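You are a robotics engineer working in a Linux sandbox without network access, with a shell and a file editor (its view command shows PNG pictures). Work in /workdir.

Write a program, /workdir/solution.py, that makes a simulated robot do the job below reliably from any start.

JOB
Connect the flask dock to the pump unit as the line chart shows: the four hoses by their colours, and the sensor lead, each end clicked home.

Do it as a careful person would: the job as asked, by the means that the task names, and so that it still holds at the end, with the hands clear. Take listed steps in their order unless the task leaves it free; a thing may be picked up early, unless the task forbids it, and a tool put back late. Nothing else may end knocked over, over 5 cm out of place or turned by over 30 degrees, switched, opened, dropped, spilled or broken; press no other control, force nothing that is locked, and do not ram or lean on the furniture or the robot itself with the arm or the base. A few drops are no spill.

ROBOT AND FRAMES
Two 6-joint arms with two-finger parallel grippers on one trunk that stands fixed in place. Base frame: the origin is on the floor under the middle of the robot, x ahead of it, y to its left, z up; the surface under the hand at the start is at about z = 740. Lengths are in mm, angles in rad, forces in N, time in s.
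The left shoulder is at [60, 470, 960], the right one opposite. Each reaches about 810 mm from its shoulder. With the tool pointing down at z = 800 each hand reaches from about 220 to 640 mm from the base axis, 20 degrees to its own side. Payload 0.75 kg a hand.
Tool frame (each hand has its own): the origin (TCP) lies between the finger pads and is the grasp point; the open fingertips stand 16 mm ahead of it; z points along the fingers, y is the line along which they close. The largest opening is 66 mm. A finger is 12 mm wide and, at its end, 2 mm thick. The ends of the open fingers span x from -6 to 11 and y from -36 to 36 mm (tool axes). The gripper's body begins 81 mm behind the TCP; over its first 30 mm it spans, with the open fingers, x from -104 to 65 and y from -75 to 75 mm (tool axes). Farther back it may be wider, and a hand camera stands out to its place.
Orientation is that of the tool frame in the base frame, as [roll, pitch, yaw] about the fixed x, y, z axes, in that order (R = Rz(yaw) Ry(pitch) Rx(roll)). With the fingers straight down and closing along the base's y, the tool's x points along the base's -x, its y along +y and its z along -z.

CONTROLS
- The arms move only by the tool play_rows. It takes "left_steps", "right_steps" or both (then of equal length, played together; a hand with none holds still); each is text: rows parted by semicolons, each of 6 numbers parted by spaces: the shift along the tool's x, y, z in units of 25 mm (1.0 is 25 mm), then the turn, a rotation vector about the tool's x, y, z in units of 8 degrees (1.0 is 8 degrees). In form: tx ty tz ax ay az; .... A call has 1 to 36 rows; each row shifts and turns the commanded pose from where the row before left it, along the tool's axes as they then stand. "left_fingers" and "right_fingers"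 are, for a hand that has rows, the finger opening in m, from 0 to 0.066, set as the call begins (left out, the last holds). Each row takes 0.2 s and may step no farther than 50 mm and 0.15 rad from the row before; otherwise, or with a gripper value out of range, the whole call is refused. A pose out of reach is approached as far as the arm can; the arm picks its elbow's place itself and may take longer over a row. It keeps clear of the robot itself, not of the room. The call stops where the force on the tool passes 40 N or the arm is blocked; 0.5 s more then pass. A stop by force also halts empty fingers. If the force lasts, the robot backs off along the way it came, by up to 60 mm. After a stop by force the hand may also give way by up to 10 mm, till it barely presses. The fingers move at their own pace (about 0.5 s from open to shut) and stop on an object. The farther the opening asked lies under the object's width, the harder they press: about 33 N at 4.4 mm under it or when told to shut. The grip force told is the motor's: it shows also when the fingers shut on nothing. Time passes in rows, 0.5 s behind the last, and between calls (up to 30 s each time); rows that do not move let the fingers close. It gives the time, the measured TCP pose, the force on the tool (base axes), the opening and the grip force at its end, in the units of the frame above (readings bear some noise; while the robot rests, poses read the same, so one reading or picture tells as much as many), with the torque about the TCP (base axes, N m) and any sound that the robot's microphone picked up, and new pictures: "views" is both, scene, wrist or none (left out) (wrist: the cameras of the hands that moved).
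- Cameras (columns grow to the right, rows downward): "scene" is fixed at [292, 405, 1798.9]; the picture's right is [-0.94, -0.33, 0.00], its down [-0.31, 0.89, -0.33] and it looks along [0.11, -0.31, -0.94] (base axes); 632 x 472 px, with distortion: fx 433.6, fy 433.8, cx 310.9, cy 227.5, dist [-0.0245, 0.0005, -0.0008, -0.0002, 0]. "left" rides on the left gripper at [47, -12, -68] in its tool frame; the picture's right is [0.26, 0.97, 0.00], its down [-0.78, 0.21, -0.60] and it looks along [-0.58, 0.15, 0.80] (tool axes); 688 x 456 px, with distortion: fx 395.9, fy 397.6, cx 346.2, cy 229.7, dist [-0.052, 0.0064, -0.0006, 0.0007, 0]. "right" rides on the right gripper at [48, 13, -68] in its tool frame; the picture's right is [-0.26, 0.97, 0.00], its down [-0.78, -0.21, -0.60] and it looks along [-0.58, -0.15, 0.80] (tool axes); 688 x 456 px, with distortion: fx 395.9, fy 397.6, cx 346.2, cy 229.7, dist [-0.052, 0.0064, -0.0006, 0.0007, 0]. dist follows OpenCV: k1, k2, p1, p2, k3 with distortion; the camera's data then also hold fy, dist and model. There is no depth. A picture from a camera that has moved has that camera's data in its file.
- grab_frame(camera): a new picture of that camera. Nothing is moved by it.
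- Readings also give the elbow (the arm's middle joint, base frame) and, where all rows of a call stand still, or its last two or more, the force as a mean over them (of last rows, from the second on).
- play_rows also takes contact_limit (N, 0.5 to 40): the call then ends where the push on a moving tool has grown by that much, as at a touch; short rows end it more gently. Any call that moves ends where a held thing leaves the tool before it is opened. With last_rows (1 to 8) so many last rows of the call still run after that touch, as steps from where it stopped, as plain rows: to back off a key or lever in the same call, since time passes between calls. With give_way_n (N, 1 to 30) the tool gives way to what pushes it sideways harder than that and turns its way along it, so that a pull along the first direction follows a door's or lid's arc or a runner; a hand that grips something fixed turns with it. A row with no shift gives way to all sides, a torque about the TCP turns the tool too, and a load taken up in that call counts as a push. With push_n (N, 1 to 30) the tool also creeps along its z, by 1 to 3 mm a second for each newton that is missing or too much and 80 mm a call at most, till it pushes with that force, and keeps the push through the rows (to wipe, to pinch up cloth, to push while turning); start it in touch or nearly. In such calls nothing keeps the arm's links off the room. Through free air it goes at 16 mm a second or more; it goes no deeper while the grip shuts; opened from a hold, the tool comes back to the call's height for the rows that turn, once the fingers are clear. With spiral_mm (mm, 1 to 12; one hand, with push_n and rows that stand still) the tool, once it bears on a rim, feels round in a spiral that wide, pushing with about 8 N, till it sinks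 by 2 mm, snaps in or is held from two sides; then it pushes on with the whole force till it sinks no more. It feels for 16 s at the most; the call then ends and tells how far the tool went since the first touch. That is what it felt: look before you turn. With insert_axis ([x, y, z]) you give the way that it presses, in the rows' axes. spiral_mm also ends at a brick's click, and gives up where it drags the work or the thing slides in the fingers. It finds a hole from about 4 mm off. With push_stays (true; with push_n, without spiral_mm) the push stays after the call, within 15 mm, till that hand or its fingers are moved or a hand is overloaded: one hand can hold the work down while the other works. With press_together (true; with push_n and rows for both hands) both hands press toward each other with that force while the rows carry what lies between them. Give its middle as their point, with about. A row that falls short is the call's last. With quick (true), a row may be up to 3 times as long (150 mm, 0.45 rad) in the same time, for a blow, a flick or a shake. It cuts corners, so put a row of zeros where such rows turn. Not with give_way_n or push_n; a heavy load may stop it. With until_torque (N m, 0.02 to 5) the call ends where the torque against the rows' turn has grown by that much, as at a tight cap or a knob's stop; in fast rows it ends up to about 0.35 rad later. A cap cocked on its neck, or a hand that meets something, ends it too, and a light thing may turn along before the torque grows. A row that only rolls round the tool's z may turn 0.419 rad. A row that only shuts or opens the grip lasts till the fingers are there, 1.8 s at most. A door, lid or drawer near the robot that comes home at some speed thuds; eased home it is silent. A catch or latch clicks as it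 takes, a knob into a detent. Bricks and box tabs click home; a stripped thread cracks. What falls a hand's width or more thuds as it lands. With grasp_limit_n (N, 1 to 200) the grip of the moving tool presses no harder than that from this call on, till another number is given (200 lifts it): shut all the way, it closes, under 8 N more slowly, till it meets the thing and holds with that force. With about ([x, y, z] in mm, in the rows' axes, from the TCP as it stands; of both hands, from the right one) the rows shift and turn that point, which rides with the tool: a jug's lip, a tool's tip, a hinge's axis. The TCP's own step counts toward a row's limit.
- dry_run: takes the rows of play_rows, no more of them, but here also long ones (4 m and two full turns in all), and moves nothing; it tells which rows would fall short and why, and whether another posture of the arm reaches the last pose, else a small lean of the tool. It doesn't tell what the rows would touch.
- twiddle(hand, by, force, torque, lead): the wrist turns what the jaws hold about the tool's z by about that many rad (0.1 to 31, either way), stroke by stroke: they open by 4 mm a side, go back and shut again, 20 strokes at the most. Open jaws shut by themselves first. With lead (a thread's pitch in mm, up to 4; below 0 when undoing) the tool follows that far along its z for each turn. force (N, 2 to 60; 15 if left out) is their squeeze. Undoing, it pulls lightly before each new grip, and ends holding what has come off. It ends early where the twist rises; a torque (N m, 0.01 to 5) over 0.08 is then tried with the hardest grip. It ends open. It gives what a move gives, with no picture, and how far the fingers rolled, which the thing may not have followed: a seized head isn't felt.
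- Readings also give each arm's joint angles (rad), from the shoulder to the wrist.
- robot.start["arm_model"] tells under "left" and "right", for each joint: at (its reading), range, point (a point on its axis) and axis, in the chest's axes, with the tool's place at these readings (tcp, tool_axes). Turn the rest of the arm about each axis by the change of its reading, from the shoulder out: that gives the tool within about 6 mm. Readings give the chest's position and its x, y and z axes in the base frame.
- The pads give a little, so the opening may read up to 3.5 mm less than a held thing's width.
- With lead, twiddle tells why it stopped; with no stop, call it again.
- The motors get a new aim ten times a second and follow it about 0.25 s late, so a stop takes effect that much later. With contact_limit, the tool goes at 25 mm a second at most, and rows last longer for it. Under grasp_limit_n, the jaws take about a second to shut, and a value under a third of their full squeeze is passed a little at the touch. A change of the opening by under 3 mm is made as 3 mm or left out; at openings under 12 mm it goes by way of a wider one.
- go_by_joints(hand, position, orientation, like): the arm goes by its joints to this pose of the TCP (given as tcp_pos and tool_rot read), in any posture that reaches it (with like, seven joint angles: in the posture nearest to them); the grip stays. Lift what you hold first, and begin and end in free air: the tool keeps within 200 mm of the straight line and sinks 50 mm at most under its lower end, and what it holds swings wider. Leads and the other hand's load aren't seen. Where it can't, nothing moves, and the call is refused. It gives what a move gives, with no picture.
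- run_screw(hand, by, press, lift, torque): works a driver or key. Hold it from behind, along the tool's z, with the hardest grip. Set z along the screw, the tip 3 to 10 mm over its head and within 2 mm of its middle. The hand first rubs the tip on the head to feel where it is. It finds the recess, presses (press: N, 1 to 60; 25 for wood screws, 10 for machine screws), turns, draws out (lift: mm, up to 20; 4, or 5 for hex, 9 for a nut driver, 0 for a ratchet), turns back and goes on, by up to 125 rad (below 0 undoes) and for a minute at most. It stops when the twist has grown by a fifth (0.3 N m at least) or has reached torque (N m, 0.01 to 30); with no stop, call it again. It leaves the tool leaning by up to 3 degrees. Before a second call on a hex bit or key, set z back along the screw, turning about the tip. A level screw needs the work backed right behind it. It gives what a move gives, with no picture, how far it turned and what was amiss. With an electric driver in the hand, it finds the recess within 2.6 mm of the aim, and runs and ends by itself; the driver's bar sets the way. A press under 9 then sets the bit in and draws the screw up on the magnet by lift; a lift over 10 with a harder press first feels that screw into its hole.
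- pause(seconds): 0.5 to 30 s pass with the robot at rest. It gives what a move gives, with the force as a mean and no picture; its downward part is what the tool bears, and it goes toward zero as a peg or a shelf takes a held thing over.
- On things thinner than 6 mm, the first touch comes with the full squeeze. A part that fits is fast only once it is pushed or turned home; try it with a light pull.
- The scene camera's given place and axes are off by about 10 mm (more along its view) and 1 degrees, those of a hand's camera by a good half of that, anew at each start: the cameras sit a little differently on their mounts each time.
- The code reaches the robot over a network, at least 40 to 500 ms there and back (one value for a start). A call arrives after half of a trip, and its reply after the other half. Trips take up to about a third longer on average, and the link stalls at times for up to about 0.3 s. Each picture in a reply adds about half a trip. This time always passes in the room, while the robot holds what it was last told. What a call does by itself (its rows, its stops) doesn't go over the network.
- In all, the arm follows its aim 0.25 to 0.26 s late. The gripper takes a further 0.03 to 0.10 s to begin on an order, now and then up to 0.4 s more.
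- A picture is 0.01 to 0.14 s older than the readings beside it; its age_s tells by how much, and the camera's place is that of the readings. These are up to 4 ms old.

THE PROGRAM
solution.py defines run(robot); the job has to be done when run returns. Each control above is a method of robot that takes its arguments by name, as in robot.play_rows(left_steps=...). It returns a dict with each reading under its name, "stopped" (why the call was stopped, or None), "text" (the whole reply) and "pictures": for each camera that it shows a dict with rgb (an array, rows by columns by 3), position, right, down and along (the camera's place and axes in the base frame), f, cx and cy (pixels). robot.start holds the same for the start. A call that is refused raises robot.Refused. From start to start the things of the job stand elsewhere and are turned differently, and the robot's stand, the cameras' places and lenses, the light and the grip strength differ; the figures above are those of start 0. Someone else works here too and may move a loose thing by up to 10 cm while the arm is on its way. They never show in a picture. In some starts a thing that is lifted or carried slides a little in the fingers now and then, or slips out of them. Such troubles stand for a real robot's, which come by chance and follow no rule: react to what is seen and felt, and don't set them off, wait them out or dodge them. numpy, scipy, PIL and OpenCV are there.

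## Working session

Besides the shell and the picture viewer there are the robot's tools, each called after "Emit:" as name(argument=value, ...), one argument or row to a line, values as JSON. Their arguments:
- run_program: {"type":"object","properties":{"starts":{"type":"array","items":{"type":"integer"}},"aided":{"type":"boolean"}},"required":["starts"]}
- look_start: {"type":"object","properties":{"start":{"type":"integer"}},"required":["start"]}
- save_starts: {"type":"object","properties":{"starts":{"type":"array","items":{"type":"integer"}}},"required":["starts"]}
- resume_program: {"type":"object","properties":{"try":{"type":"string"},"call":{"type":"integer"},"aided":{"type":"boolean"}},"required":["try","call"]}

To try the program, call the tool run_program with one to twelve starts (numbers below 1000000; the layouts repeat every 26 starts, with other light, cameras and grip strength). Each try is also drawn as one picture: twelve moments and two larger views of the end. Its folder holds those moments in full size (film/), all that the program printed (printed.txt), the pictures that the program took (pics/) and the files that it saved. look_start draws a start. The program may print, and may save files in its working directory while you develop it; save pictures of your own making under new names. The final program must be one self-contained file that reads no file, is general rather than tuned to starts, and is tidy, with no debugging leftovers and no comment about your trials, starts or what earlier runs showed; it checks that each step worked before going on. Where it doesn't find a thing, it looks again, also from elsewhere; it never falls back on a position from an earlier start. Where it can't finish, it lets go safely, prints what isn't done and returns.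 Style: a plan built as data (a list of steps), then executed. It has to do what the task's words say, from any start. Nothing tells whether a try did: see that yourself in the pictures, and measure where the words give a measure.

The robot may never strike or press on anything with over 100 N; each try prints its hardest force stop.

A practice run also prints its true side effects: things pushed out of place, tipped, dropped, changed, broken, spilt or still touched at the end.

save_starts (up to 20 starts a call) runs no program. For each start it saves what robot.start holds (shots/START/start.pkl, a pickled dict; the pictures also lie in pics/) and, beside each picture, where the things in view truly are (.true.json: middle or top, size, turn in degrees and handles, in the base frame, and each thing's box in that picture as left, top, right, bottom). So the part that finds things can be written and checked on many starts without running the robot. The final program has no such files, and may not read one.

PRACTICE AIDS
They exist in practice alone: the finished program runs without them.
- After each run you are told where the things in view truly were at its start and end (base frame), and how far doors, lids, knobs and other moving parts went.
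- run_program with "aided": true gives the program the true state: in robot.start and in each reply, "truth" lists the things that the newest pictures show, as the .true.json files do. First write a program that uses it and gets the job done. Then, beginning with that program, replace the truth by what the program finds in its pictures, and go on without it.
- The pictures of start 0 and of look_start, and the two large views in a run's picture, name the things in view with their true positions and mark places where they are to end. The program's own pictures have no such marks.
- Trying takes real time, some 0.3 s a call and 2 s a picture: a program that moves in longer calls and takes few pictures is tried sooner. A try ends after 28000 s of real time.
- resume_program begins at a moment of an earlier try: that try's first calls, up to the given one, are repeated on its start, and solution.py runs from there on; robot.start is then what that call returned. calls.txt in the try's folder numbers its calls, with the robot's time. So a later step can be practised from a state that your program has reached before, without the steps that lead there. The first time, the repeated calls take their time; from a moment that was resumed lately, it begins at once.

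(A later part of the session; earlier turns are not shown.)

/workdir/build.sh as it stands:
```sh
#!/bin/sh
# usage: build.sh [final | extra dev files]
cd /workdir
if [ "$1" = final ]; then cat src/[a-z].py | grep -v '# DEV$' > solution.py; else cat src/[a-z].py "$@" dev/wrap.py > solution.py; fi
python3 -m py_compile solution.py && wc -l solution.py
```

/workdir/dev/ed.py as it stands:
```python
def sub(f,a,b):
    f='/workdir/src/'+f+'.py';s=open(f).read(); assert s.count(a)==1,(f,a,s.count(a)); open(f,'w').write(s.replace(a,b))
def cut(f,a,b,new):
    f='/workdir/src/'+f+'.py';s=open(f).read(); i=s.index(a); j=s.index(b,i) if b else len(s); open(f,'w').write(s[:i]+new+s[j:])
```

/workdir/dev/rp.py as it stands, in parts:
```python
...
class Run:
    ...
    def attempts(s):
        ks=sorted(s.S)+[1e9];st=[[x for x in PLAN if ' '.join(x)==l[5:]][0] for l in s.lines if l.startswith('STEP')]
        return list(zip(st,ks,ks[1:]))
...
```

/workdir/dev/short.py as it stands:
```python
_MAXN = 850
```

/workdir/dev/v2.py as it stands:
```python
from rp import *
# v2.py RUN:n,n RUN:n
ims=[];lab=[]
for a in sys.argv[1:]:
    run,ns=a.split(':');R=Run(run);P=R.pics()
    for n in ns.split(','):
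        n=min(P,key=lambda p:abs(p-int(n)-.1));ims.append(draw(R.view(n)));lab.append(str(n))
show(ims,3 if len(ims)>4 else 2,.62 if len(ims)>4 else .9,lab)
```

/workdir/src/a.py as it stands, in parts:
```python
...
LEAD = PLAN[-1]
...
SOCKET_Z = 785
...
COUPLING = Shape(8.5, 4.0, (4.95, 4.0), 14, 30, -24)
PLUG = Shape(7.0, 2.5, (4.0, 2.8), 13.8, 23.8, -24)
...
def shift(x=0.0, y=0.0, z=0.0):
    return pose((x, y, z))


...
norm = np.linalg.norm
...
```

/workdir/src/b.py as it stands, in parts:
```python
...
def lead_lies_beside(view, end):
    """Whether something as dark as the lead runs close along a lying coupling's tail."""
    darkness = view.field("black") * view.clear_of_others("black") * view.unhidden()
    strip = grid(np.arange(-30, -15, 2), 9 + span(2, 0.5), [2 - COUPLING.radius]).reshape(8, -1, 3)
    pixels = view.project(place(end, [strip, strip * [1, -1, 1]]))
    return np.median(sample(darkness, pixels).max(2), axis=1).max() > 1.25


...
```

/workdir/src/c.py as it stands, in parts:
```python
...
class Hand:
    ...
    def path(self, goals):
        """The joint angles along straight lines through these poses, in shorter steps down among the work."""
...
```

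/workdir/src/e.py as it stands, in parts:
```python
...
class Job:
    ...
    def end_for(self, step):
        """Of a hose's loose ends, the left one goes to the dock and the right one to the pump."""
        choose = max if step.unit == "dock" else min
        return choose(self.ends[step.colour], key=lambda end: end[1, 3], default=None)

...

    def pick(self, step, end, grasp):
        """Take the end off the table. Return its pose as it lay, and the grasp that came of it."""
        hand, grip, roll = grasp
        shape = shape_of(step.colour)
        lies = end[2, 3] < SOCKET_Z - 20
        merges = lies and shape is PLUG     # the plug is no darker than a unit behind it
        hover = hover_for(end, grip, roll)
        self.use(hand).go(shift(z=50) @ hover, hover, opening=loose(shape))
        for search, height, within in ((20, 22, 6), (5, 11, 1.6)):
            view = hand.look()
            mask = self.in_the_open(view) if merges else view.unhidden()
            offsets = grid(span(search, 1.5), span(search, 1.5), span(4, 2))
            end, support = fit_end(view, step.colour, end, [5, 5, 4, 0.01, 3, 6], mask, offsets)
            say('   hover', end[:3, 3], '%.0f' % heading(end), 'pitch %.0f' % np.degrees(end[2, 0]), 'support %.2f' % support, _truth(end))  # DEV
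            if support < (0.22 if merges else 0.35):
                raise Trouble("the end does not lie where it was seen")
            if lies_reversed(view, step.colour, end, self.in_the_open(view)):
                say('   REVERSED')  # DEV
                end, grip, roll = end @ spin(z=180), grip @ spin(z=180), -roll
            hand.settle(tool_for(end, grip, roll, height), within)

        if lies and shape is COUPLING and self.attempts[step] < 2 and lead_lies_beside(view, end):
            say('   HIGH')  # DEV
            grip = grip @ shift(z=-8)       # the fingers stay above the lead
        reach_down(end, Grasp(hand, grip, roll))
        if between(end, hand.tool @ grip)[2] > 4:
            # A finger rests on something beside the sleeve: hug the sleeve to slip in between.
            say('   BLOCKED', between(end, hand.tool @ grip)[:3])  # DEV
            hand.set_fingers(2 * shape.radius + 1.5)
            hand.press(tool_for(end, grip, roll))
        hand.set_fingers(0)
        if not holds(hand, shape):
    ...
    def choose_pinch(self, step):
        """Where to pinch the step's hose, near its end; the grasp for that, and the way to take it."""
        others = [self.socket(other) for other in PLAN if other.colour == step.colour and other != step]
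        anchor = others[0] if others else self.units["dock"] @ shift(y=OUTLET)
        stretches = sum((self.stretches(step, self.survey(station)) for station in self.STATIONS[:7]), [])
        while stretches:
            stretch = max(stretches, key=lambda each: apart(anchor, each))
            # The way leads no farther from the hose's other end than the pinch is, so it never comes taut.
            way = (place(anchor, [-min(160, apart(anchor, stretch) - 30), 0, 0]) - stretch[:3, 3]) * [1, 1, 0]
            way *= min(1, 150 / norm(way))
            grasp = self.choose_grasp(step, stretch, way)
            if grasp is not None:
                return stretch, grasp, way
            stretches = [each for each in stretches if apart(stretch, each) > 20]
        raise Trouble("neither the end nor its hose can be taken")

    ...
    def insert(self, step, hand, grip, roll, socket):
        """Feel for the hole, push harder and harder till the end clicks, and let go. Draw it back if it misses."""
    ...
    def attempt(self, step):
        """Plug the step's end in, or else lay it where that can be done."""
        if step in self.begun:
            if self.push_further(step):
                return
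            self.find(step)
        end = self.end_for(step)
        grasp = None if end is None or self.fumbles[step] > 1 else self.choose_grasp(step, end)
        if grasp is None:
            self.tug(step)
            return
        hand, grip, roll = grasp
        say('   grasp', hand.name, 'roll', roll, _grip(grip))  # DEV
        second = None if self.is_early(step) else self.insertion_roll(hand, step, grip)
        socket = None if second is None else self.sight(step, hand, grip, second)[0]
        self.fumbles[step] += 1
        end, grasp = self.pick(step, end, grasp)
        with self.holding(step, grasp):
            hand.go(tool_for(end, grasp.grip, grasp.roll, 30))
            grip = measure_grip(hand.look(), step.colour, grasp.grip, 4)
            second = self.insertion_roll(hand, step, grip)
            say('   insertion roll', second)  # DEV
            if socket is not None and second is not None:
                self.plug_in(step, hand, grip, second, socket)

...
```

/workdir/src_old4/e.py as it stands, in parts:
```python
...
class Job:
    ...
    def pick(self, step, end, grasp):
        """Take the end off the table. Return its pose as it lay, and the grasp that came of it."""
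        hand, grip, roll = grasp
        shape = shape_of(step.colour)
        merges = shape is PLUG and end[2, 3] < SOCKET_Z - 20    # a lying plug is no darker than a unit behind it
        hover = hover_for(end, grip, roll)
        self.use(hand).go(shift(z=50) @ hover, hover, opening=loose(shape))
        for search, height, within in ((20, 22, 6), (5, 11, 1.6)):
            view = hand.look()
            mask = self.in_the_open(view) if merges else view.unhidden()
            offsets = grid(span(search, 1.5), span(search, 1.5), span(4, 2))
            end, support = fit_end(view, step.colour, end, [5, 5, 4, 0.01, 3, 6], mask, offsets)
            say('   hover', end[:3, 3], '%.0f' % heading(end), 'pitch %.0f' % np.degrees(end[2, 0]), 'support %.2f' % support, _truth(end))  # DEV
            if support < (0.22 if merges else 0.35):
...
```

View /workdir/runs/037_start143/film.png

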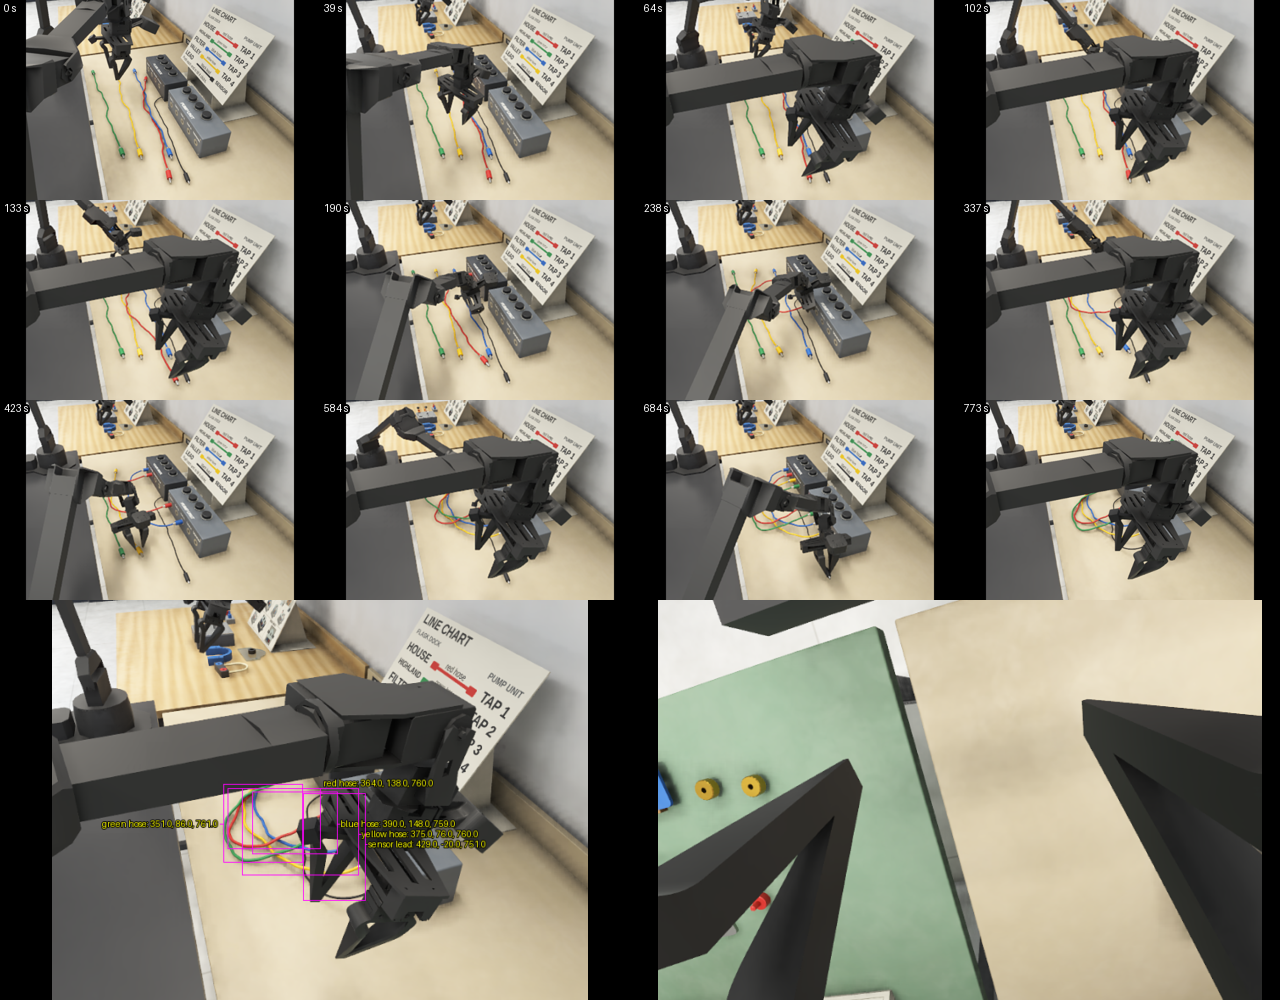

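```bash
cd /workdir && ./sc 037_start134 314 "hover|pick|reach|HIGH|BLOCK"; ./sc 037_start134 336 "hover|pick|reach|HIGH|BLOCK"; ./sc 037_start134 354 "tug"; ./sc 037_start151 258 "hover|pick|reach|HIGH|BLOCK|settle"; grep "PIC.*pick" runs/037_start134/out.txt | awk '$1>314 && $1<400{printf $1" "}';  grep "PIC.*pick" runs/037_start151/out.txt | awk '$1>258 && $1<300{printf $1" "}'
```

```text
319 pick/press r t640 [ 409.9 -141.1 827.9] F [0 1 2] op 25.4 
 hover [ 430.8 -175.5 747.5] -68 pitch -1 support 0.96 TRUE [430, -178, 748] tilt 90
 hover [ 431.1 -175.9 746.9] -68 pitch -1 support 0.93 TRUE [430, -178, 748] tilt 90
 HIGH
327 reach_down/press r t654 [ 427.4 -178.2 771.6] F [-3 0 12] op 25.4 
 BLOCKED [-0.4 1.2 5.2]
328 pick/set_fingers r t656 [ 427.1 -178.4 770.7] F [-6 -3 12] op 18.4 
329 pick/press r t658 [ 428.1 -178.4 770.3] F [ 0 2 15] op 18.1 
330 pick/set_fingers r t659 [ 428.2 -178.2 771.3] F [-2 -1 12] op 12.2 
341 pick/press r t683 [ 404. -143.3 827.6] F [1 0 1] op 24.8 
 hover [ 434.6 -172.8 747.3] -68 pitch -1 support 0.96 TRUE [434, -175, 749] tilt 89
 hover [ 435. -172.9 747.4] -68 pitch -1 support 0.88 TRUE [434, -175, 749] tilt 89
 HIGH
346 reach_down/press r t690 [ 429.3 -177.7 769.9] F [-2 -2 2] op 24.8 
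347 reach_down/press r t693 [ 429.9 -178.1 769.7] F [-1 1 6] op 24.8 
348 pick/set_fingers r t694 [ 430.3 -178.3 769.9] F [-3 0 10] op 13.0 
372 tug/press r t741 [ 419. -171.3 833.1] F [2 0 3] op 44.8 
 tug right [ 414. -126.2 748.5] 120 roll -14 seen [ 1.6 -3.2 0. ]
374 tug/set_fingers r t743 [ 418.8 -172.4 831. ] F [1 1 2] op 24.6 
379 tug/set_fingers r t754 [ 420.9 -132.1 764.8] F [-4 -4 2] op 4.6 
380 tug/press r t763 [397.6 14.1 776.4] F [-4 -6 2] op 4.6 
381 tug/set_fingers r t765 [396.4 15.8 776.5] F [-5 -4 2] op 24.3 
382 tug/press r t767 [393.3 16.9 854.4] F [ 0 1 -3] op 24.6 
264 pick/press l t539 [391.4 30.4 823.9] F [ 1 -1 2] op 25.4 
 hover [384. -9.8 748.8] -92 pitch -0 support 0.76 TRUE [391, -10, 749] tilt 90
266 settle/press l t542 [389.9 -9.8 781. ] F [-5 7 2] op 25.4 
 hover [384.1 -9.7 748.6] -93 pitch 0 support 0.77 TRUE [391, -10, 749] tilt 90
268 settle/press l t545 [391.8 -10. 773.4] F [ 2 -2 4] op 25.4 
269 settle/press l t547 [390.9 -8.1 771.2] F [-1 1 4] op 25.7 
270 settle/press l t549 [390.5 -8.7 770.9] F [-2 5 5] op 25.4 
271 settle/press l t551 [390.5 -9.7 771. ] F [ 2 -1 4] op 25.4 
272 reach_down/press l t553 [389.7 -10.7 765.8] F [ 2 -1 6] op 25.7 
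273 reach_down/press l t555 [390.2 -11.3 764.4] F [-2 3 6] op 26.1 
274 reach_down/press l t557 [390.2 -11. 761.7] F [1 0 7] op 26.1 
275 pick/set_fingers l t560 [395.8 -9.3 759.9] F [ 4 -2 2] op 8.2 the force on the tool passed its limit at 40 N (the reading
276 pick/set_fingers l t561 [395.8 -9.3 759.9] F [ 3 -3 1] op 8.2 
320 322 342 344 392 394 265 267 290 292 
```

```bash
cd /workdir && python3 dev/v2.py 037_start134:322,344,392 037_start151:267,290,478
```

```text
(no output)
```

View /workdir/view/m.png

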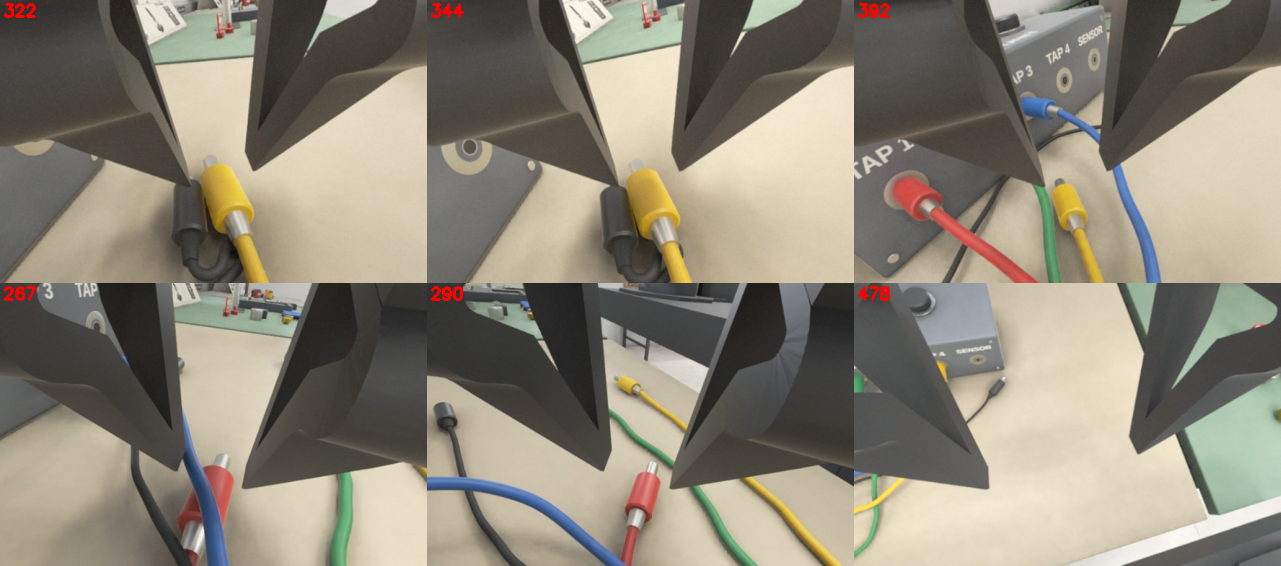

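```bash
cd /workdir && python3 - <<'E'
import sys;sys.path.insert(0,'dev')
from ed import *
sub('e','''    def pick(self, step, end, grasp):
        """Take the end off the table. Return its pose as it lay, and the grasp that came of it."""''','''    def pick(self, step, end, grasp, wary=False):
        """Take hold of the end; if wary, so as not to pinch the lead along with it.
        Returns the end's pose as it lay, and the grasp that came of it."""''')
sub('e','''        lies = end[2, 3] < SOCKET_Z - 20
        merges = lies and shape is PLUG     # the plug is no darker than a unit behind it
''','''        merges = shape is PLUG and end[2, 3] < SOCKET_Z - 20    # a lying plug is no darker than a unit behind it
''')
sub('e','if lies and shape is COUPLING and self.attempts[step] < 2 and lead_lies_beside(view, end):','if wary and lead_lies_beside(view, end):')
sub('e','grip = grip @ shift(z=-8)       # the fingers stay above the lead','grip = grip @ shift(z=-7)')
sub('e','''        self.fumbles[step] += 1
        end, grasp = self.pick(step, end, grasp)
''','''        wary = step != LEAD and self.attempts[step] < 2 and not self.fumbles[step]
        self.fumbles[step] += 1
        end, grasp = self.pick(step, end, grasp, wary)
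''')
sub('e','way *= min(1, 150 / norm(way))','way /= max(1, norm(way) / (150 if self.end_for(step) is None else 80))')
E
./build.sh dev/short.py
```

```text
1464 solution.py
```

Emit:
run_program(
  starts=[146,148,149,150,152,153,154,155,156,157,158,160],
  aided=true,
)

```text
start 146: the program ran to its end; ended at 745 s after 415 calls; force stops 0; side effects: none; picture: runs/038_start146/film.png
truly, at the start (base frame, mm): red hose middle [375.0, -89.0, 745.0]; hose coupling middle [360.0, 205.0, 750.0], turned -67.0 degrees; hose coupling middle [333.0, -381.0, 750.0], turned -122.0 degrees; green hose middle [278.0, 132.0, 747.0]; hose coupling middle [283.0, 427.0, 749.0], turned -171.0 degrees; hose coupling middle [317.0, -161.0, 749.0], turned 2.0 degrees; blue hose middle [448.0, 49.0, 743.0]; hose coupling middle [473.0, 341.0, 748.0], turned -175.0 degrees; hose coupling middle [386.0, -241.0, 748.0], turned -18.0 degrees; yellow hose middle [294.0, 60.0, 745.0]; hose coupling middle [341.0, 353.0, 750.0], turned -115.0 degrees; hose coupling middle [228.0, -229.0, 750.0], turned -94.0 degrees; sensor lead middle [466.0, -158.0, 744.0]; sensor plug middle [431.0, -394.0, 747.0], turned -5.0 degrees; line chart middle [760.0, -39.0, 918.0], turned -90.0 degrees
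truly, at the end (base frame, mm): red hose middle [357.0, 68.0, 764.0]; hose coupling middle [499.0, 205.0, 785.0], turned 98.0 degrees; hose coupling middle [499.0, -55.0, 785.0], turned 88.0 degrees; green hose middle [367.0, 24.0, 769.0]; hose coupling middle [499.0, 95.0, 785.0], turned -89.0 degrees; hose coupling middle [499.0, -110.0, 785.0], turned 91.0 degrees; blue hose middle [389.0, 48.0, 760.0]; hose coupling middle [499.0, 260.0, 785.0], turned -53.0 degrees; hose coupling middle [499.0, -165.0, 785.0], turned -92.0 degrees; yellow hose middle [373.0, -31.0, 767.0]; hose coupling middle [499.0, 150.0, 785.0], turned 91.0 degrees; hose coupling middle [499.0, -220.0, 785.0], turned 88.0 degrees; sensor lead middle [430.0, -132.0, 753.0]; sensor plug middle [496.0, -278.0, 785.0], turned 96.0 degrees

start 148: the program ran to its end; ended at 780 s after 391 calls; force stops 0; side effects: none; picture: runs/038_start148/film.png
truly, at the start (base frame, mm): red hose middle [341.0, -39.0, 743.0]; hose coupling middle [362.0, 258.0, 748.0], turned -5.0 degrees; hose coupling middle [319.0, -335.0, 748.0], turned -7.0 degrees; green hose middle [236.0, 42.0, 743.0]; hose coupling middle [238.0, 339.0, 748.0], turned -178.0 degrees; hose coupling middle [235.0, -255.0, 748.0], turned -12.0 degrees; blue hose middle [379.0, 121.0, 743.0]; hose coupling middle [374.0, 418.0, 748.0], turned -178.0 degrees; hose coupling middle [383.0, -176.0, 748.0], turned -169.0 degrees; yellow hose middle [300.0, 86.0, 743.0]; hose coupling middle [299.0, 384.0, 748.0], turned -177.0 degrees; hose coupling middle [302.0, -211.0, 748.0], turned -1.0 degrees; sensor lead middle [457.0, -100.0, 743.0]; sensor plug middle [426.0, -335.0, 747.0], turned 176.0 degrees
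truly, at the end (base frame, mm): red hose middle [354.0, 131.0, 759.0]; hose coupling middle [499.0, 255.0, 785.0], turned -78.0 degrees; hose coupling middle [499.0, -5.0, 785.0], turned -92.0 degrees; green hose middle [351.0, 41.0, 761.0]; hose coupling middle [499.0, 145.0, 785.0], turned -89.0 degrees; hose coupling middle [499.0, -60.0, 785.0], turned -92.0 degrees; blue hose middle [390.0, 98.0, 760.0]; hose coupling middle [499.0, 310.0, 785.0], turned -89.0 degrees; yellow hose middle [372.0, 17.0, 763.0]; hose coupling middle [499.0, 200.0, 785.0], turned -88.0 degrees; sensor lead middle [428.0, -77.0, 752.0]

start 149: the program ran to its end; ended at 799 s after 419 calls; force stops 0; side effects: none; picture: runs/038_start149/film.png
truly, at the start (base frame, mm): red hose middle [327.0, 8.0, 743.0]; hose coupling middle [344.0, 305.0, 748.0], turned -4.0 degrees; hose coupling middle [310.0, -288.0, 748.0], turned -7.0 degrees; green hose middle [259.0, 16.0, 743.0]; hose coupling middle [268.0, 313.0, 748.0], turned -179.0 degrees; hose coupling middle [250.0, -281.0, 748.0], turned -16.0 degrees; blue hose middle [439.0, 212.0, 745.0]; hose coupling middle [393.0, 505.0, 749.0], turned 2.0 degrees; hose coupling middle [477.0, -83.0, 748.0], turned -173.0 degrees; yellow hose middle [377.0, 239.0, 745.0]; hose coupling middle [450.0, 526.0, 748.0], turned 168.0 degrees; hose coupling middle [271.0, -36.0, 749.0], turned -97.0 degrees; sensor lead middle [456.0, -38.0, 745.0]; sensor plug middle [444.0, -274.0, 747.0], turned 174.0 degrees; line chart middle [752.0, 26.0, 918.0], turned -89.0 degrees
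truly, at the end (base frame, mm): red hose middle [354.0, 183.0, 761.0]; hose coupling middle [499.0, 305.0, 785.0], turned -88.0 degrees; hose coupling middle [499.0, 45.0, 785.0], turned -90.0 degrees; green hose middle [351.0, 95.0, 761.0]; blue hose middle [390.0, 148.0, 758.0]; hose coupling middle [499.0, 360.0, 785.0], turned 87.0 degrees; hose coupling middle [499.0, -64.0, 785.0], turned 92.0 degrees; yellow hose middle [373.0, 65.0, 760.0]; hose coupling middle [499.0, 250.0, 785.0], turned 79.0 degrees; hose coupling middle [499.0, -120.0, 785.0], turned 91.0 degrees; sensor lead middle [423.0, -16.0, 761.0]; sensor plug middle [496.0, -178.0, 785.0], turned -84.0 degrees

start 150: the program ran to its end; ended at 747 s after 416 calls; force stops 0; side effects: none; picture: runs/038_start150/film.png
truly, at the start (base frame, mm): red hose middle [308.0, -75.0, 745.0]; hose coupling middle [379.0, 213.0, 748.0], turned -18.0 degrees; hose coupling middle [254.0, -368.0, 748.0], turned 175.0 degrees; green hose middle [220.0, 96.0, 743.0]; hose coupling middle [217.0, 393.0, 748.0], turned -177.0 degrees; hose coupling middle [222.0, -201.0, 748.0], turned -12.0 degrees; blue hose middle [392.0, 108.0, 743.0]; hose coupling middle [374.0, 404.0, 748.0], turned -175.0 degrees; hose coupling middle [408.0, -189.0, 748.0], turned -3.0 degrees; yellow hose middle [331.0, 153.0, 743.0]; hose coupling middle [338.0, 448.0, 748.0], turned 178.0 degrees; hose coupling middle [344.0, -143.0, 748.0], turned 1.0 degrees; sensor lead middle [451.0, -60.0, 743.0]; sensor plug middle [430.0, -286.0, 747.0], turned -176.0 degrees; line chart middle [773.0, 65.0, 918.0], turned -89.0 degrees
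truly, at the end (base frame, mm): red hose middle [363.0, 87.0, 761.0]; hose coupling middle [499.0, 255.0, 785.0], turned -88.0 degrees; hose coupling middle [499.0, -5.0, 785.0], turned -90.0 degrees; green hose middle [351.0, 38.0, 761.0]; hose coupling middle [499.0, 145.0, 785.0], turned -89.0 degrees; hose coupling middle [499.0, -60.0, 785.0], turned -103.0 degrees; blue hose middle [389.0, 97.0, 760.0]; hose coupling middle [499.0, 310.0, 785.0], turned -86.0 degrees; hose coupling middle [499.0, -115.0, 785.0], turned -98.0 degrees; yellow hose middle [375.0, 25.0, 761.0]; hose coupling middle [499.0, 200.0, 785.0], turned -83.0 degrees; hose coupling middle [499.0, -170.0, 785.0], turned 101.0 degrees; sensor lead middle [436.0, -57.0, 753.0]; sensor plug middle [495.0, -228.0, 786.0], turned 79.0 degrees

start 152: the program ran to its end; ended at 1072 s after 501 calls; force stops 0; side effects: none; picture: runs/038_start152/film.png
truly, at the start (base frame, mm): red hose middle [333.0, 25.0, 743.0]; hose coupling middle [360.0, 321.0, 748.0], turned -6.0 degrees; hose coupling middle [306.0, -271.0, 748.0], turned -8.0 degrees; green hose middle [253.0, 141.0, 743.0]; hose coupling middle [259.0, 438.0, 748.0], turned -179.0 degrees; hose coupling middle [248.0, -156.0, 748.0], turned -13.0 degrees; blue hose middle [477.0, 56.0, 743.0]; hose coupling middle [463.0, 353.0, 748.0], turned -176.0 degrees; hose coupling middle [491.0, -241.0, 748.0], turned -168.0 degrees; yellow hose middle [410.0, 90.0, 743.0]; hose coupling middle [413.0, 387.0, 748.0], turned -177.0 degrees; hose coupling middle [409.0, -207.0, 748.0], turned -2.0 degrees; sensor lead middle [464.0, -50.0, 745.0]; sensor plug middle [447.0, -286.0, 747.0], turned 177.0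 degrees
truly, at the end (base frame, mm): red hose middle [363.0, 138.0, 761.0]; hose coupling middle [499.0, 305.0, 785.0], turned -45.0 degrees; green hose middle [350.0, 88.0, 762.0]; hose coupling middle [499.0, 195.0, 785.0], turned -89.0 degrees; hose coupling middle [499.0, -10.0, 785.0], turned -90.0 degrees; blue hose middle [387.0, 151.0, 763.0]; hose coupling middle [499.0, 360.0, 785.0], turned -88.0 degrees; yellow hose middle [376.0, 76.0, 761.0]; hose coupling middle [499.0, 250.0, 785.0], turned -87.0 degrees; hose coupling middle [499.0, -120.0, 785.0], turned 111.0 degrees; sensor lead middle [421.0, -16.0, 763.0]
blue to TAP 3: the end has slid in the fingers

start 153: the program ran to its end; ended at 930 s after 470 calls; force stops 0; side effects: none; picture: runs/038_start153/film.png
truly, at the start (base frame, mm): red hose middle [491.0, 76.0, 745.0]; hose coupling middle [475.0, 372.0, 749.0], turned -22.0 degrees; hose coupling middle [491.0, -221.0, 748.0], turned -179.0 degrees; green hose middle [323.0, -24.0, 743.0]; hose coupling middle [275.0, 268.0, 748.0], turned -1.0 degrees; hose coupling middle [358.0, -317.0, 748.0], turned -4.0 degrees; blue hose middle [447.0, 94.0, 743.0]; hose coupling middle [512.0, 384.0, 748.0], turned 166.0 degrees; hose coupling middle [395.0, -198.0, 748.0], turned -13.0 degrees; yellow hose middle [356.0, 63.0, 745.0]; hose coupling middle [381.0, 347.0, 748.0], turned 15.0 degrees; hose coupling middle [227.0, -200.0, 748.0], turned 148.0 degrees; sensor lead middle [463.0, -109.0, 745.0]; sensor plug middle [423.0, -344.0, 747.0], turned -8.0 degrees; line chart middle [757.0, 92.0, 918.0], turned -89.0 degrees
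truly, at the end (base frame, mm): red hose middle [359.0, 123.0, 758.0]; hose coupling middle [499.0, 255.0, 785.0], turned 87.0 degrees; green hose middle [351.0, 41.0, 761.0]; hose coupling middle [499.0, -60.0, 785.0], turned -91.0 degrees; blue hose middle [388.0, 97.0, 762.0]; hose coupling middle [499.0, 310.0, 785.0], turned -89.0 degrees; yellow hose middle [372.0, 16.0, 762.0]; hose coupling middle [499.0, 200.0, 785.0], turned -87.0 degrees; sensor lead middle [424.0, -65.0, 767.0]; sensor plug middle [496.0, -228.0, 785.0], turned 99.0 degrees

start 154: the program ran to its end; ended at 838 s after 394 calls; force stops 0; side effects: none; picture: runs/038_start154/film.png
truly, at the start (base frame, mm): red hose middle [261.0, -93.0, 743.0]; hose coupling middle [272.0, 204.0, 748.0], turned -3.0 degrees; hose coupling middle [250.0, -390.0, 748.0], turned -5.0 degrees; green hose middle [292.0, 111.0, 743.0]; hose coupling middle [306.0, 408.0, 748.0], turned 180.0 degrees; hose coupling middle [278.0, -186.0, 748.0], turned -17.0 degrees; blue hose middle [444.0, 45.0, 743.0]; hose coupling middle [480.0, 339.0, 748.0], turned 174.0 degrees; hose coupling middle [408.0, -250.0, 748.0], turned -174.0 degrees; yellow hose middle [334.0, -63.0, 743.0]; hose coupling middle [329.0, 234.0, 748.0], turned -176.0 degrees; hose coupling middle [340.0, -360.0, 748.0], turned 0.0 degrees; sensor lead middle [482.0, -143.0, 743.0]; sensor plug middle [487.0, -380.0, 747.0], turned 178.0 degrees
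truly, at the end (base frame, mm): red hose middle [360.0, 42.0, 761.0]; hose coupling middle [499.0, 205.0, 785.0], turned -87.0 degrees; hose coupling middle [499.0, -55.0, 785.0], turned -91.0 degrees; green hose middle [351.0, -17.0, 762.0]; hose coupling middle [499.0, 95.0, 785.0], turned -88.0 degrees; hose coupling middle [499.0, -110.0, 785.0], turned -125.0 degrees; blue hose middle [389.0, 48.0, 760.0]; hose coupling middle [499.0, 260.0, 785.0], turned -72.0 degrees; hose coupling middle [499.0, -165.0, 785.0], turned -92.0 degrees; yellow hose middle [378.0, -17.0, 761.0]; hose coupling middle [499.0, 150.0, 785.0], turned -41.0 degrees; hose coupling middle [499.0, -220.0, 785.0], turned -90.0 degrees; sensor lead middle [430.0, -124.0, 751.0]; sensor plug middle [496.0, -278.0, 785.0], turned -120.0 degrees

start 155: the program ran to its end; ended at 758 s after 417 calls; force stops 0; side effects: none; picture: runs/038_start155/film.png
truly, at the start (base frame, mm): red hose middle [518.0, 52.0, 743.0]; hose coupling middle [492.0, 348.0, 748.0], turned 4.0 degrees; hose coupling middle [543.0, -244.0, 748.0], turned 2.0 degrees; green hose middle [288.0, 86.0, 743.0]; hose coupling middle [267.0, -211.0, 748.0], turned -16.0 degrees; blue hose middle [372.0, 14.0, 745.0]; hose coupling middle [440.0, 301.0, 748.0], turned -21.0 degrees; hose coupling middle [354.0, -281.0, 748.0], turned -178.0 degrees; yellow hose middle [393.0, 71.0, 743.0]; hose coupling middle [366.0, 367.0, 748.0], turned -166.0 degrees; hose coupling middle [419.0, -225.0, 748.0], turned 2.0 degrees; sensor lead middle [501.0, -32.0, 744.0]; sensor plug middle [504.0, -268.0, 747.0], turned -174.0 degrees; line chart middle [807.0, 113.0, 918.0], turned -86.0 degrees
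truly, at the end (base frame, mm): red hose middle [505.0, 229.0, 761.0]; hose coupling middle [549.0, 305.0, 785.0], turned -90.0 degrees; hose coupling middle [549.0, 45.0, 785.0], turned -91.0 degrees; green hose middle [401.0, 95.0, 760.0]; hose coupling middle [549.0, 195.0, 785.0], turned -76.0 degrees; hose coupling middle [549.0, -10.0, 785.0], turned -91.0 degrees; blue hose middle [440.0, 147.0, 759.0]; hose coupling middle [549.0, 360.0, 785.0], turned 76.0 degrees; hose coupling middle [549.0, -65.0, 785.0], turned 95.0 degrees; yellow hose middle [423.0, 67.0, 760.0]; hose coupling middle [549.0, 250.0, 785.0], turned -85.0 degrees; hose coupling middle [549.0, -120.0, 785.0], turned -159.0 degrees; sensor lead middle [475.0, -7.0, 763.0]; sensor plug middle [546.0, -178.0, 785.0], turned 94.0 degrees

start 156: the program ran to its end; ended at 879 s after 417 calls; force stops 1, the hardest at 40 N; side effects: none; picture: runs/038_start156/film.png
truly, at the start (base frame, mm): red hose middle [445.0, -16.0, 745.0]; hose coupling middle [548.0, 263.0, 748.0], turned 162.0 degrees; hose coupling middle [358.0, -299.0, 748.0], turned -13.0 degrees; green hose middle [344.0, 193.0, 745.0]; hose coupling middle [382.0, 486.0, 748.0], turned -9.0 degrees; hose coupling middle [261.0, -89.0, 749.0], turned -164.0 degrees; blue hose middle [463.0, 14.0, 743.0]; hose coupling middle [472.0, 311.0, 748.0], turned 179.0 degrees; hose coupling middle [450.0, -283.0, 748.0], turned -178.0 degrees; yellow hose middle [305.0, 0.0, 743.0]; hose coupling middle [273.0, 293.0, 748.0], turned -170.0 degrees; hose coupling middle [340.0, -292.0, 748.0], turned -1.0 degrees; sensor lead middle [504.0, -68.0, 743.0]; sensor plug middle [503.0, -301.0, 747.0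], turned -174.0 degrees
truly, at the end (base frame, mm): red hose middle [404.0, 131.0, 760.0]; hose coupling middle [549.0, 255.0, 785.0], turned -88.0 degrees; hose coupling middle [549.0, -5.0, 785.0], turned -91.0 degrees; green hose middle [401.0, 39.0, 761.0]; hose coupling middle [549.0, 145.0, 785.0], turned -90.0 degrees; hose coupling middle [549.0, -60.0, 785.0], turned -91.0 degrees; blue hose middle [440.0, 97.0, 760.0]; hose coupling middle [549.0, 310.0, 785.0], turned -78.0 degrees; hose coupling middle [549.0, -115.0, 785.0], turned -94.0 degrees; yellow hose middle [421.0, 17.0, 768.0]; hose coupling middle [549.0, 200.0, 785.0], turned -88.0 degrees; hose coupling middle [549.0, -170.0, 785.0], turned -92.0 degrees; sensor lead middle [481.0, -60.0, 752.0]; sensor plug middle [546.0, -228.0, 785.0], turned -127.0 degrees

start 157: the program ran to its end; ended at 885 s after 441 calls; force stops 0; side effects: none; picture: runs/038_start157/film.png
truly, at the start (base frame, mm): red hose middle [439.0, 114.0, 743.0]; hose coupling middle [401.0, 408.0, 748.0], turned 6.0 degrees; hose coupling middle [479.0, -180.0, 748.0], turned 4.0 degrees; green hose middle [296.0, 80.0, 743.0]; hose coupling middle [349.0, 372.0, 748.0], turned 177.0 degrees; hose coupling middle [238.0, -211.0, 748.0], turned -46.0 degrees; blue hose middle [448.0, 17.0, 745.0]; hose coupling middle [476.0, 312.0, 748.0], turned 177.0 degrees; hose coupling middle [430.0, -278.0, 748.0], turned -1.0 degrees; yellow hose middle [297.0, -40.0, 745.0]; hose coupling middle [301.0, 256.0, 748.0], turned 178.0 degrees; hose coupling middle [300.0, -337.0, 748.0], turned 0.0 degrees; sensor lead middle [460.0, -118.0, 744.0]; sensor plug middle [460.0, -352.0, 747.0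], turned -180.0 degrees
truly, at the end (base frame, mm): red hose middle [442.0, 98.0, 759.0]; hose coupling middle [499.0, 205.0, 785.0], turned -92.0 degrees; hose coupling middle [499.0, -55.0, 785.0], turned -91.0 degrees; green hose middle [351.0, -8.0, 758.0]; hose coupling middle [499.0, 95.0, 785.0], turned -87.0 degrees; hose coupling middle [499.0, -110.0, 785.0], turned -91.0 degrees; blue hose middle [390.0, 47.0, 760.0]; hose coupling middle [499.0, 260.0, 785.0], turned -87.0 degrees; hose coupling middle [499.0, -165.0, 785.0], turned 94.0 degrees; yellow hose middle [373.0, -32.0, 760.0]; hose coupling middle [499.0, 150.0, 785.0], turned 88.0 degrees; hose coupling middle [499.0, -220.0, 785.0], turned -101.0 degrees; sensor lead middle [437.0, -98.0, 753.0]; sensor plug middle [496.0, -278.0, 785.0], turned 179.0 degrees

start 158: the program ran to its end; ended at 991 s after 457 calls; force stops 0; side effects: none; picture: runs/038_start158/film.png
truly, at the start (base frame, mm): red hose middle [476.0, 67.0, 743.0]; hose coupling middle [466.0, 364.0, 748.0], turned 1.0 degrees; hose coupling middle [485.0, -230.0, 748.0], turned -1.0 degrees; green hose middle [316.0, 208.0, 743.0]; hose coupling middle [345.0, 501.0, 748.0], turned -174.0 degrees; hose coupling middle [274.0, -82.0, 748.0], turned -178.0 degrees; blue hose middle [406.0, 182.0, 745.0]; hose coupling middle [450.0, 476.0, 748.0], turned -9.0 degrees; hose coupling middle [327.0, -102.0, 749.0], turned 169.0 degrees; yellow hose middle [349.0, 16.0, 746.0]; hose coupling middle [242.0, 289.0, 749.0], turned 13.0 degrees; hose coupling middle [392.0, -275.0, 750.0], turned -128.0 degrees; sensor lead middle [452.0, -12.0, 744.0]; sensor plug middle [447.0, -242.0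, 747.0], turned -178.0 degrees; line chart middle [768.0, 60.0, 918.0], turned -91.0 degrees
truly, at the end (base frame, mm): red hose middle [354.0, 178.0, 758.0]; hose coupling middle [499.0, 305.0, 785.0], turned 87.0 degrees; hose coupling middle [499.0, 45.0, 785.0], turned -94.0 degrees; green hose middle [351.0, 87.0, 763.0]; hose coupling middle [499.0, 195.0, 785.0], turned 60.0 degrees; hose coupling middle [499.0, -10.0, 785.0], turned 91.0 degrees; blue hose middle [389.0, 148.0, 760.0]; hose coupling middle [499.0, 360.0, 785.0], turned -87.0 degrees; hose coupling middle [499.0, -65.0, 785.0], turned -92.0 degrees; yellow hose middle [376.0, 62.0, 764.0]; hose coupling middle [499.0, 250.0, 785.0], turned 92.0 degrees; hose coupling middle [499.0, -120.0, 785.0], turned 89.0 degrees; sensor lead middle [425.0, -4.0, 769.0]; sensor plug middle [496.0, -178.0, 785.0], turned -97.0 degrees

start 160: the program ran to its end; ended at 857 s after 456 calls; force stops 0; side effects: none; picture: runs/038_start160/film.png
truly, at the start (base frame, mm): red hose middle [445.0, 213.0, 743.0]; hose coupling middle [464.0, 510.0, 748.0], turned -4.0 degrees; hose coupling middle [430.0, -84.0, 748.0], turned -3.0 degrees; green hose middle [306.0, 0.0, 743.0]; hose coupling middle [268.0, 295.0, 748.0], turned -170.0 degrees; hose coupling middle [344.0, -294.0, 748.0], turned -5.0 degrees; blue hose middle [360.0, 119.0, 743.0]; hose coupling middle [342.0, 415.0, 748.0], turned -175.0 degrees; hose coupling middle [378.0, -178.0, 748.0], turned -164.0 degrees; yellow hose middle [414.0, 120.0, 744.0]; hose coupling middle [412.0, 418.0, 748.0], turned -178.0 degrees; hose coupling middle [417.0, -177.0, 749.0], turned -47.0 degrees; sensor lead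 middle [471.0, -5.0, 745.0]; sensor plug middle [437.0, -157.0, 747.0], turned -1.0 degrees
truly, at the end (base frame, mm): red hose middle [359.0, 144.0, 760.0]; hose coupling middle [499.0, 305.0, 785.0], turned -87.0 degrees; hose coupling middle [499.0, 45.0, 785.0], turned -90.0 degrees; green hose middle [353.0, 122.0, 765.0]; hose coupling middle [499.0, 195.0, 785.0], turned -89.0 degrees; hose coupling middle [499.0, -10.0, 785.0], turned -93.0 degrees; blue hose middle [390.0, 140.0, 764.0]; hose coupling middle [499.0, 360.0, 785.0], turned -63.0 degrees; hose coupling middle [499.0, -65.0, 785.0], turned -94.0 degrees; yellow hose middle [380.0, 88.0, 761.0]; hose coupling middle [499.0, 250.0, 785.0], turned -79.0 degrees; hose coupling middle [499.0, -120.0, 785.0], turned -94.0 degrees; sensor lead middle [472.0, -26.0, 757.0]; sensor plug middle [496.0, -178.0, 785.0], turned 87.0 degrees
green to TAP 2: the end has slid in the fingers
yellow to TAP 4: the end has slid in the fingers
```

```bash
cd /workdir && ./sv 038; ./st 038_start152; echo; ./st 038_start160; grep -h "   grip at" runs/03[78]_*/out.txt | awk '{print $NF}' | sort -n | head -8 | tr '\n' ' '; echo; grep -h "   hover" runs/03[78]_*/out.txt | sed -E 's/.*support ([0-9.]+).*/\1/' | sort -n | head -8 | tr '\n' ' '; echo; grep -h "calibrated" runs/03[2678]_*/out.txt | awk '{print $NF}' | sort -n | head -8 | tr '\n' ' '; echo;  grep -h "arm fits" runs/03[678]_*/out.txt | cut -c13- | tr '\n' ' '; for d in runs/03[678]_*; do grep -m1 checkpoint $d/out.txt; done | awk '{printf $2" "}'
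```

```text
038_start146 -1.4:496 -2.1:499 -2.:499 -1.9:499 -2.2:499 -1.9:499 -2.1:499 -2.1:499 -2.:499  att 11 high 0 snaps 9
038_start148 -1.4:496 -1.9:499 -1.9:499 -2.1:499 -2.5:499 -2.2:499 -2.2:499 -2.4:499 -2.:499  att 11 high 1 snaps 9
038_start149 -1.2:496 -1.9:499 -2.3:499 -1.8:499 -2.1:499 -2.2:499 -2.1:499 -2.2:499 -2.1:499  att 11 high 0 snaps 9
038_start150 -0.6:495 -1.9:499 -1.9:499 -1.9:499 -2.1:499 -2.1:499 -2.2:499 -2.3:499 -2.4:499  att 11 high 0 snaps 9
038_start152 -1.4:496 -2.:499 -2.1:499 -2.1:499 -2.2:499 -2.3:499 -2.3:499 -2.4:499 -2.2:499  att 14 high 2 snaps 9
038_start153 -1.6:496 -2.:499 -2.1:499 -2.:499 -2.2:499 -2.4:499 -2.3:499 -2.7:499 -2.3:499  att 13 high 1 snaps 9
038_start154 -1.6:496 -1.9:499 -2.1:499 -2.2:499 -2.3:499 -2.5:499 -2.5:499 -2.5:499 -2.4:499  att 11 high 0 snaps 9
038_start155 -1.5:546 -1.8:549 -1.9:549 -2.1:549 -2.2:549 -2.2:549 -2.1:549 -1.8:549 -2.5:549  att 11 high 0 snaps 9
038_start156 -1.6:546 -2.2:549 -2.1:549 -2.4:549 -2.4:549 -2.2:549 -2.3:549 -2.4:549 -2.3:549  att 11 high 0 snaps 9
101 push/press l t197 [548. 255.3 794.8] F [-6 2 6] op 15.4 stopped in row 4 (left hand): the force on the tool passed its limit at 40 N (the readings
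038_start157 -1.6:496 -2.1:499 -2.:499 -2.1:499 -2.2:499 -2.8:499 -2.1:499 -1.9:499 -2.3:499  att 13 high 1 snaps 9
038_start158 -1.5:496 -1.9:499 -1.9:499 -1.7:499 -2.4:499 -2.5:499 -2.2:499 -2.5:499 -2.3:499  att 13 high 1 snaps 9
038_start160 -1.1:496 -2.3:499 -2.2:499 -2.4:499 -1.9:499 -2.1:499 -2.1:499 -2.1:499 -2.4:499  att 12 high 0 snaps 9
blue TAP3 @52 r roll 0 lean -156 [ 492 -231 747] -87 NOROLL lay at [ 406 -261 748] -75 roll 0
blue FILTER @72 l roll -21 lean 0 [468 315 745] 91 NOROLL lay at [366 376 748] 90 roll 0
blue TAP3 @91 r roll 0 lean 24 [ 385 -209 747] -98 lay at [370 -59 748] 0 roll 0 TROUBLE the end has slid in the fingers
blue TAP3 @123 r roll 0 lean 24 [ 341 -152 746] -91 p12 p18 ! p23 p20
red HOUSE @158 l roll 0 lean 24 [350 323 747] 89 p12 p18 ! p23 p20
red TAP1 @191 l roll 14 lean 32 [ 312 -174 747] -83 NOROLL lay at [ 369 -126 748] -60 roll 0
red TAP1 @219 l roll 0 lean 32 [ 366 -126 746] -60 p12 p18 ! p23 p20
yellow TAP4 @258 r roll 0 lean 24 [ 412 -202 747] -89 NOROLL lay at [ 371 -204 748] -75 roll 0
yellow TAP4 @280 r roll 0 lean 24 [ 365 -207 747 ] -82 p12 p18 ! p23 p20
yellow VALLEY @312 l roll 0 lean 24 [406 377 747] 74 p12 p18 ! p23 p20
blue FILTER @342 l roll 0 lean 24 [357 428 746] 72 p12 p18 ! p23 p20
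green TAP2 @372 r roll -7 lean 24 [ 246 -153 746] -90 S p12 p18 ! p23 p20
green HIGHLAND @405 l roll 7 lean 24 [248 453 746] 88 p12 p18 ! p23 p20
black SENSOR @440 r roll 0 lean 24 [ 443 -213 745] -42 p12 ! p18 p20 I1.00 I0.94 I0.95 I0.92 I0.94 I0.91 I0.94 I0.93 I0.94

blue FILTER @53 l roll 0 lean 24 [342 417 747] 94 p12 p18 ! p23 p20
green HIGHLAND @83 l roll 7 lean 24 [268 295 747] 97 S p12 p18 ! p23 p20
green TAP2 @121 r roll 0 lean 24 [ 340 -291 743] -79 lay at [382 38 748] 0 roll 0 TROUBLE the end has slid in the fingers
green TAP2 @152 r roll 0 lean 24 [382 28 746] -1 p12 p18 ! p23 p20
red TAP1 @181 l roll 14 lean 24 [433 -81 748 ] -91 NOROLL lay at [382 -50 748] -90 roll 0
red TAP1 @207 l roll 0 lean 24 [381 -52 747] -97 S p12 ! p18 p20
blue TAP3 @238 r roll 0 lean 24 [ 370 -126 745] -75 p12 p18 ! p23 p20
red HOUSE @271 l roll 0 lean 24 [475 535 748 ] 80 p12 p18 ! p23 p20
yellow VALLEY @306 l roll 0 lean 24 [407 416 747] 83 S p12 p18 ! p23 p20
yellow TAP4 @340 r roll 0 lean 24 [ 407 -149 746] -69 lay at [ 406 -190 748] 0 roll 0 TROUBLE the end has slid in the fingers
yellow TAP4 @367 r roll 0 lean 24 [ 409 -155 746] -50 p12 p18 ! p23 p20
black SENSOR @395 r roll 7 lean 24 [ 443 -162 744] -71 p12 ! p18 p20 I0.98 I1.00 I0.97 I0.97 I0.95 I0.94 I1.00 I0.97 I1.00
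0.11 0.44 0.46 0.49 0.52 0.54 0.57 0.57 
0.76 0.77 0.81 0.82 0.84 0.84 0.85 0.86 
0.93 0.94 0.94 0.94 0.95 0.95 0.95 0.95 
[129, 589, 489] [295, 996, 703] [139, 139, 494] [242, 1170, 242] [158, 567, 424] [115, 597, 115] [153, 570, 462] [333, 1403, 333] [149, 1155, 149] [846, 140, 140] [119, 722, 119] [189, 929, 686] [693, 150, 150] [167, 774, 167] [163, 999, 623] [134, 764, 443] [144, 616, 478] [225, 1024, 225] [161, 889, 161] [132, 132, 389] [311, 877, 311] [892, 138, 138] [231, 1080, 231] [179, 906, 622] [129, 671, 511] [187, 903, 509] [162, 921, 162] 54 52 52 53 52 52 55 53 52 52 53 53 52 52 52 55 55 52 55 52 55 55 52 53 54 52 53 
```

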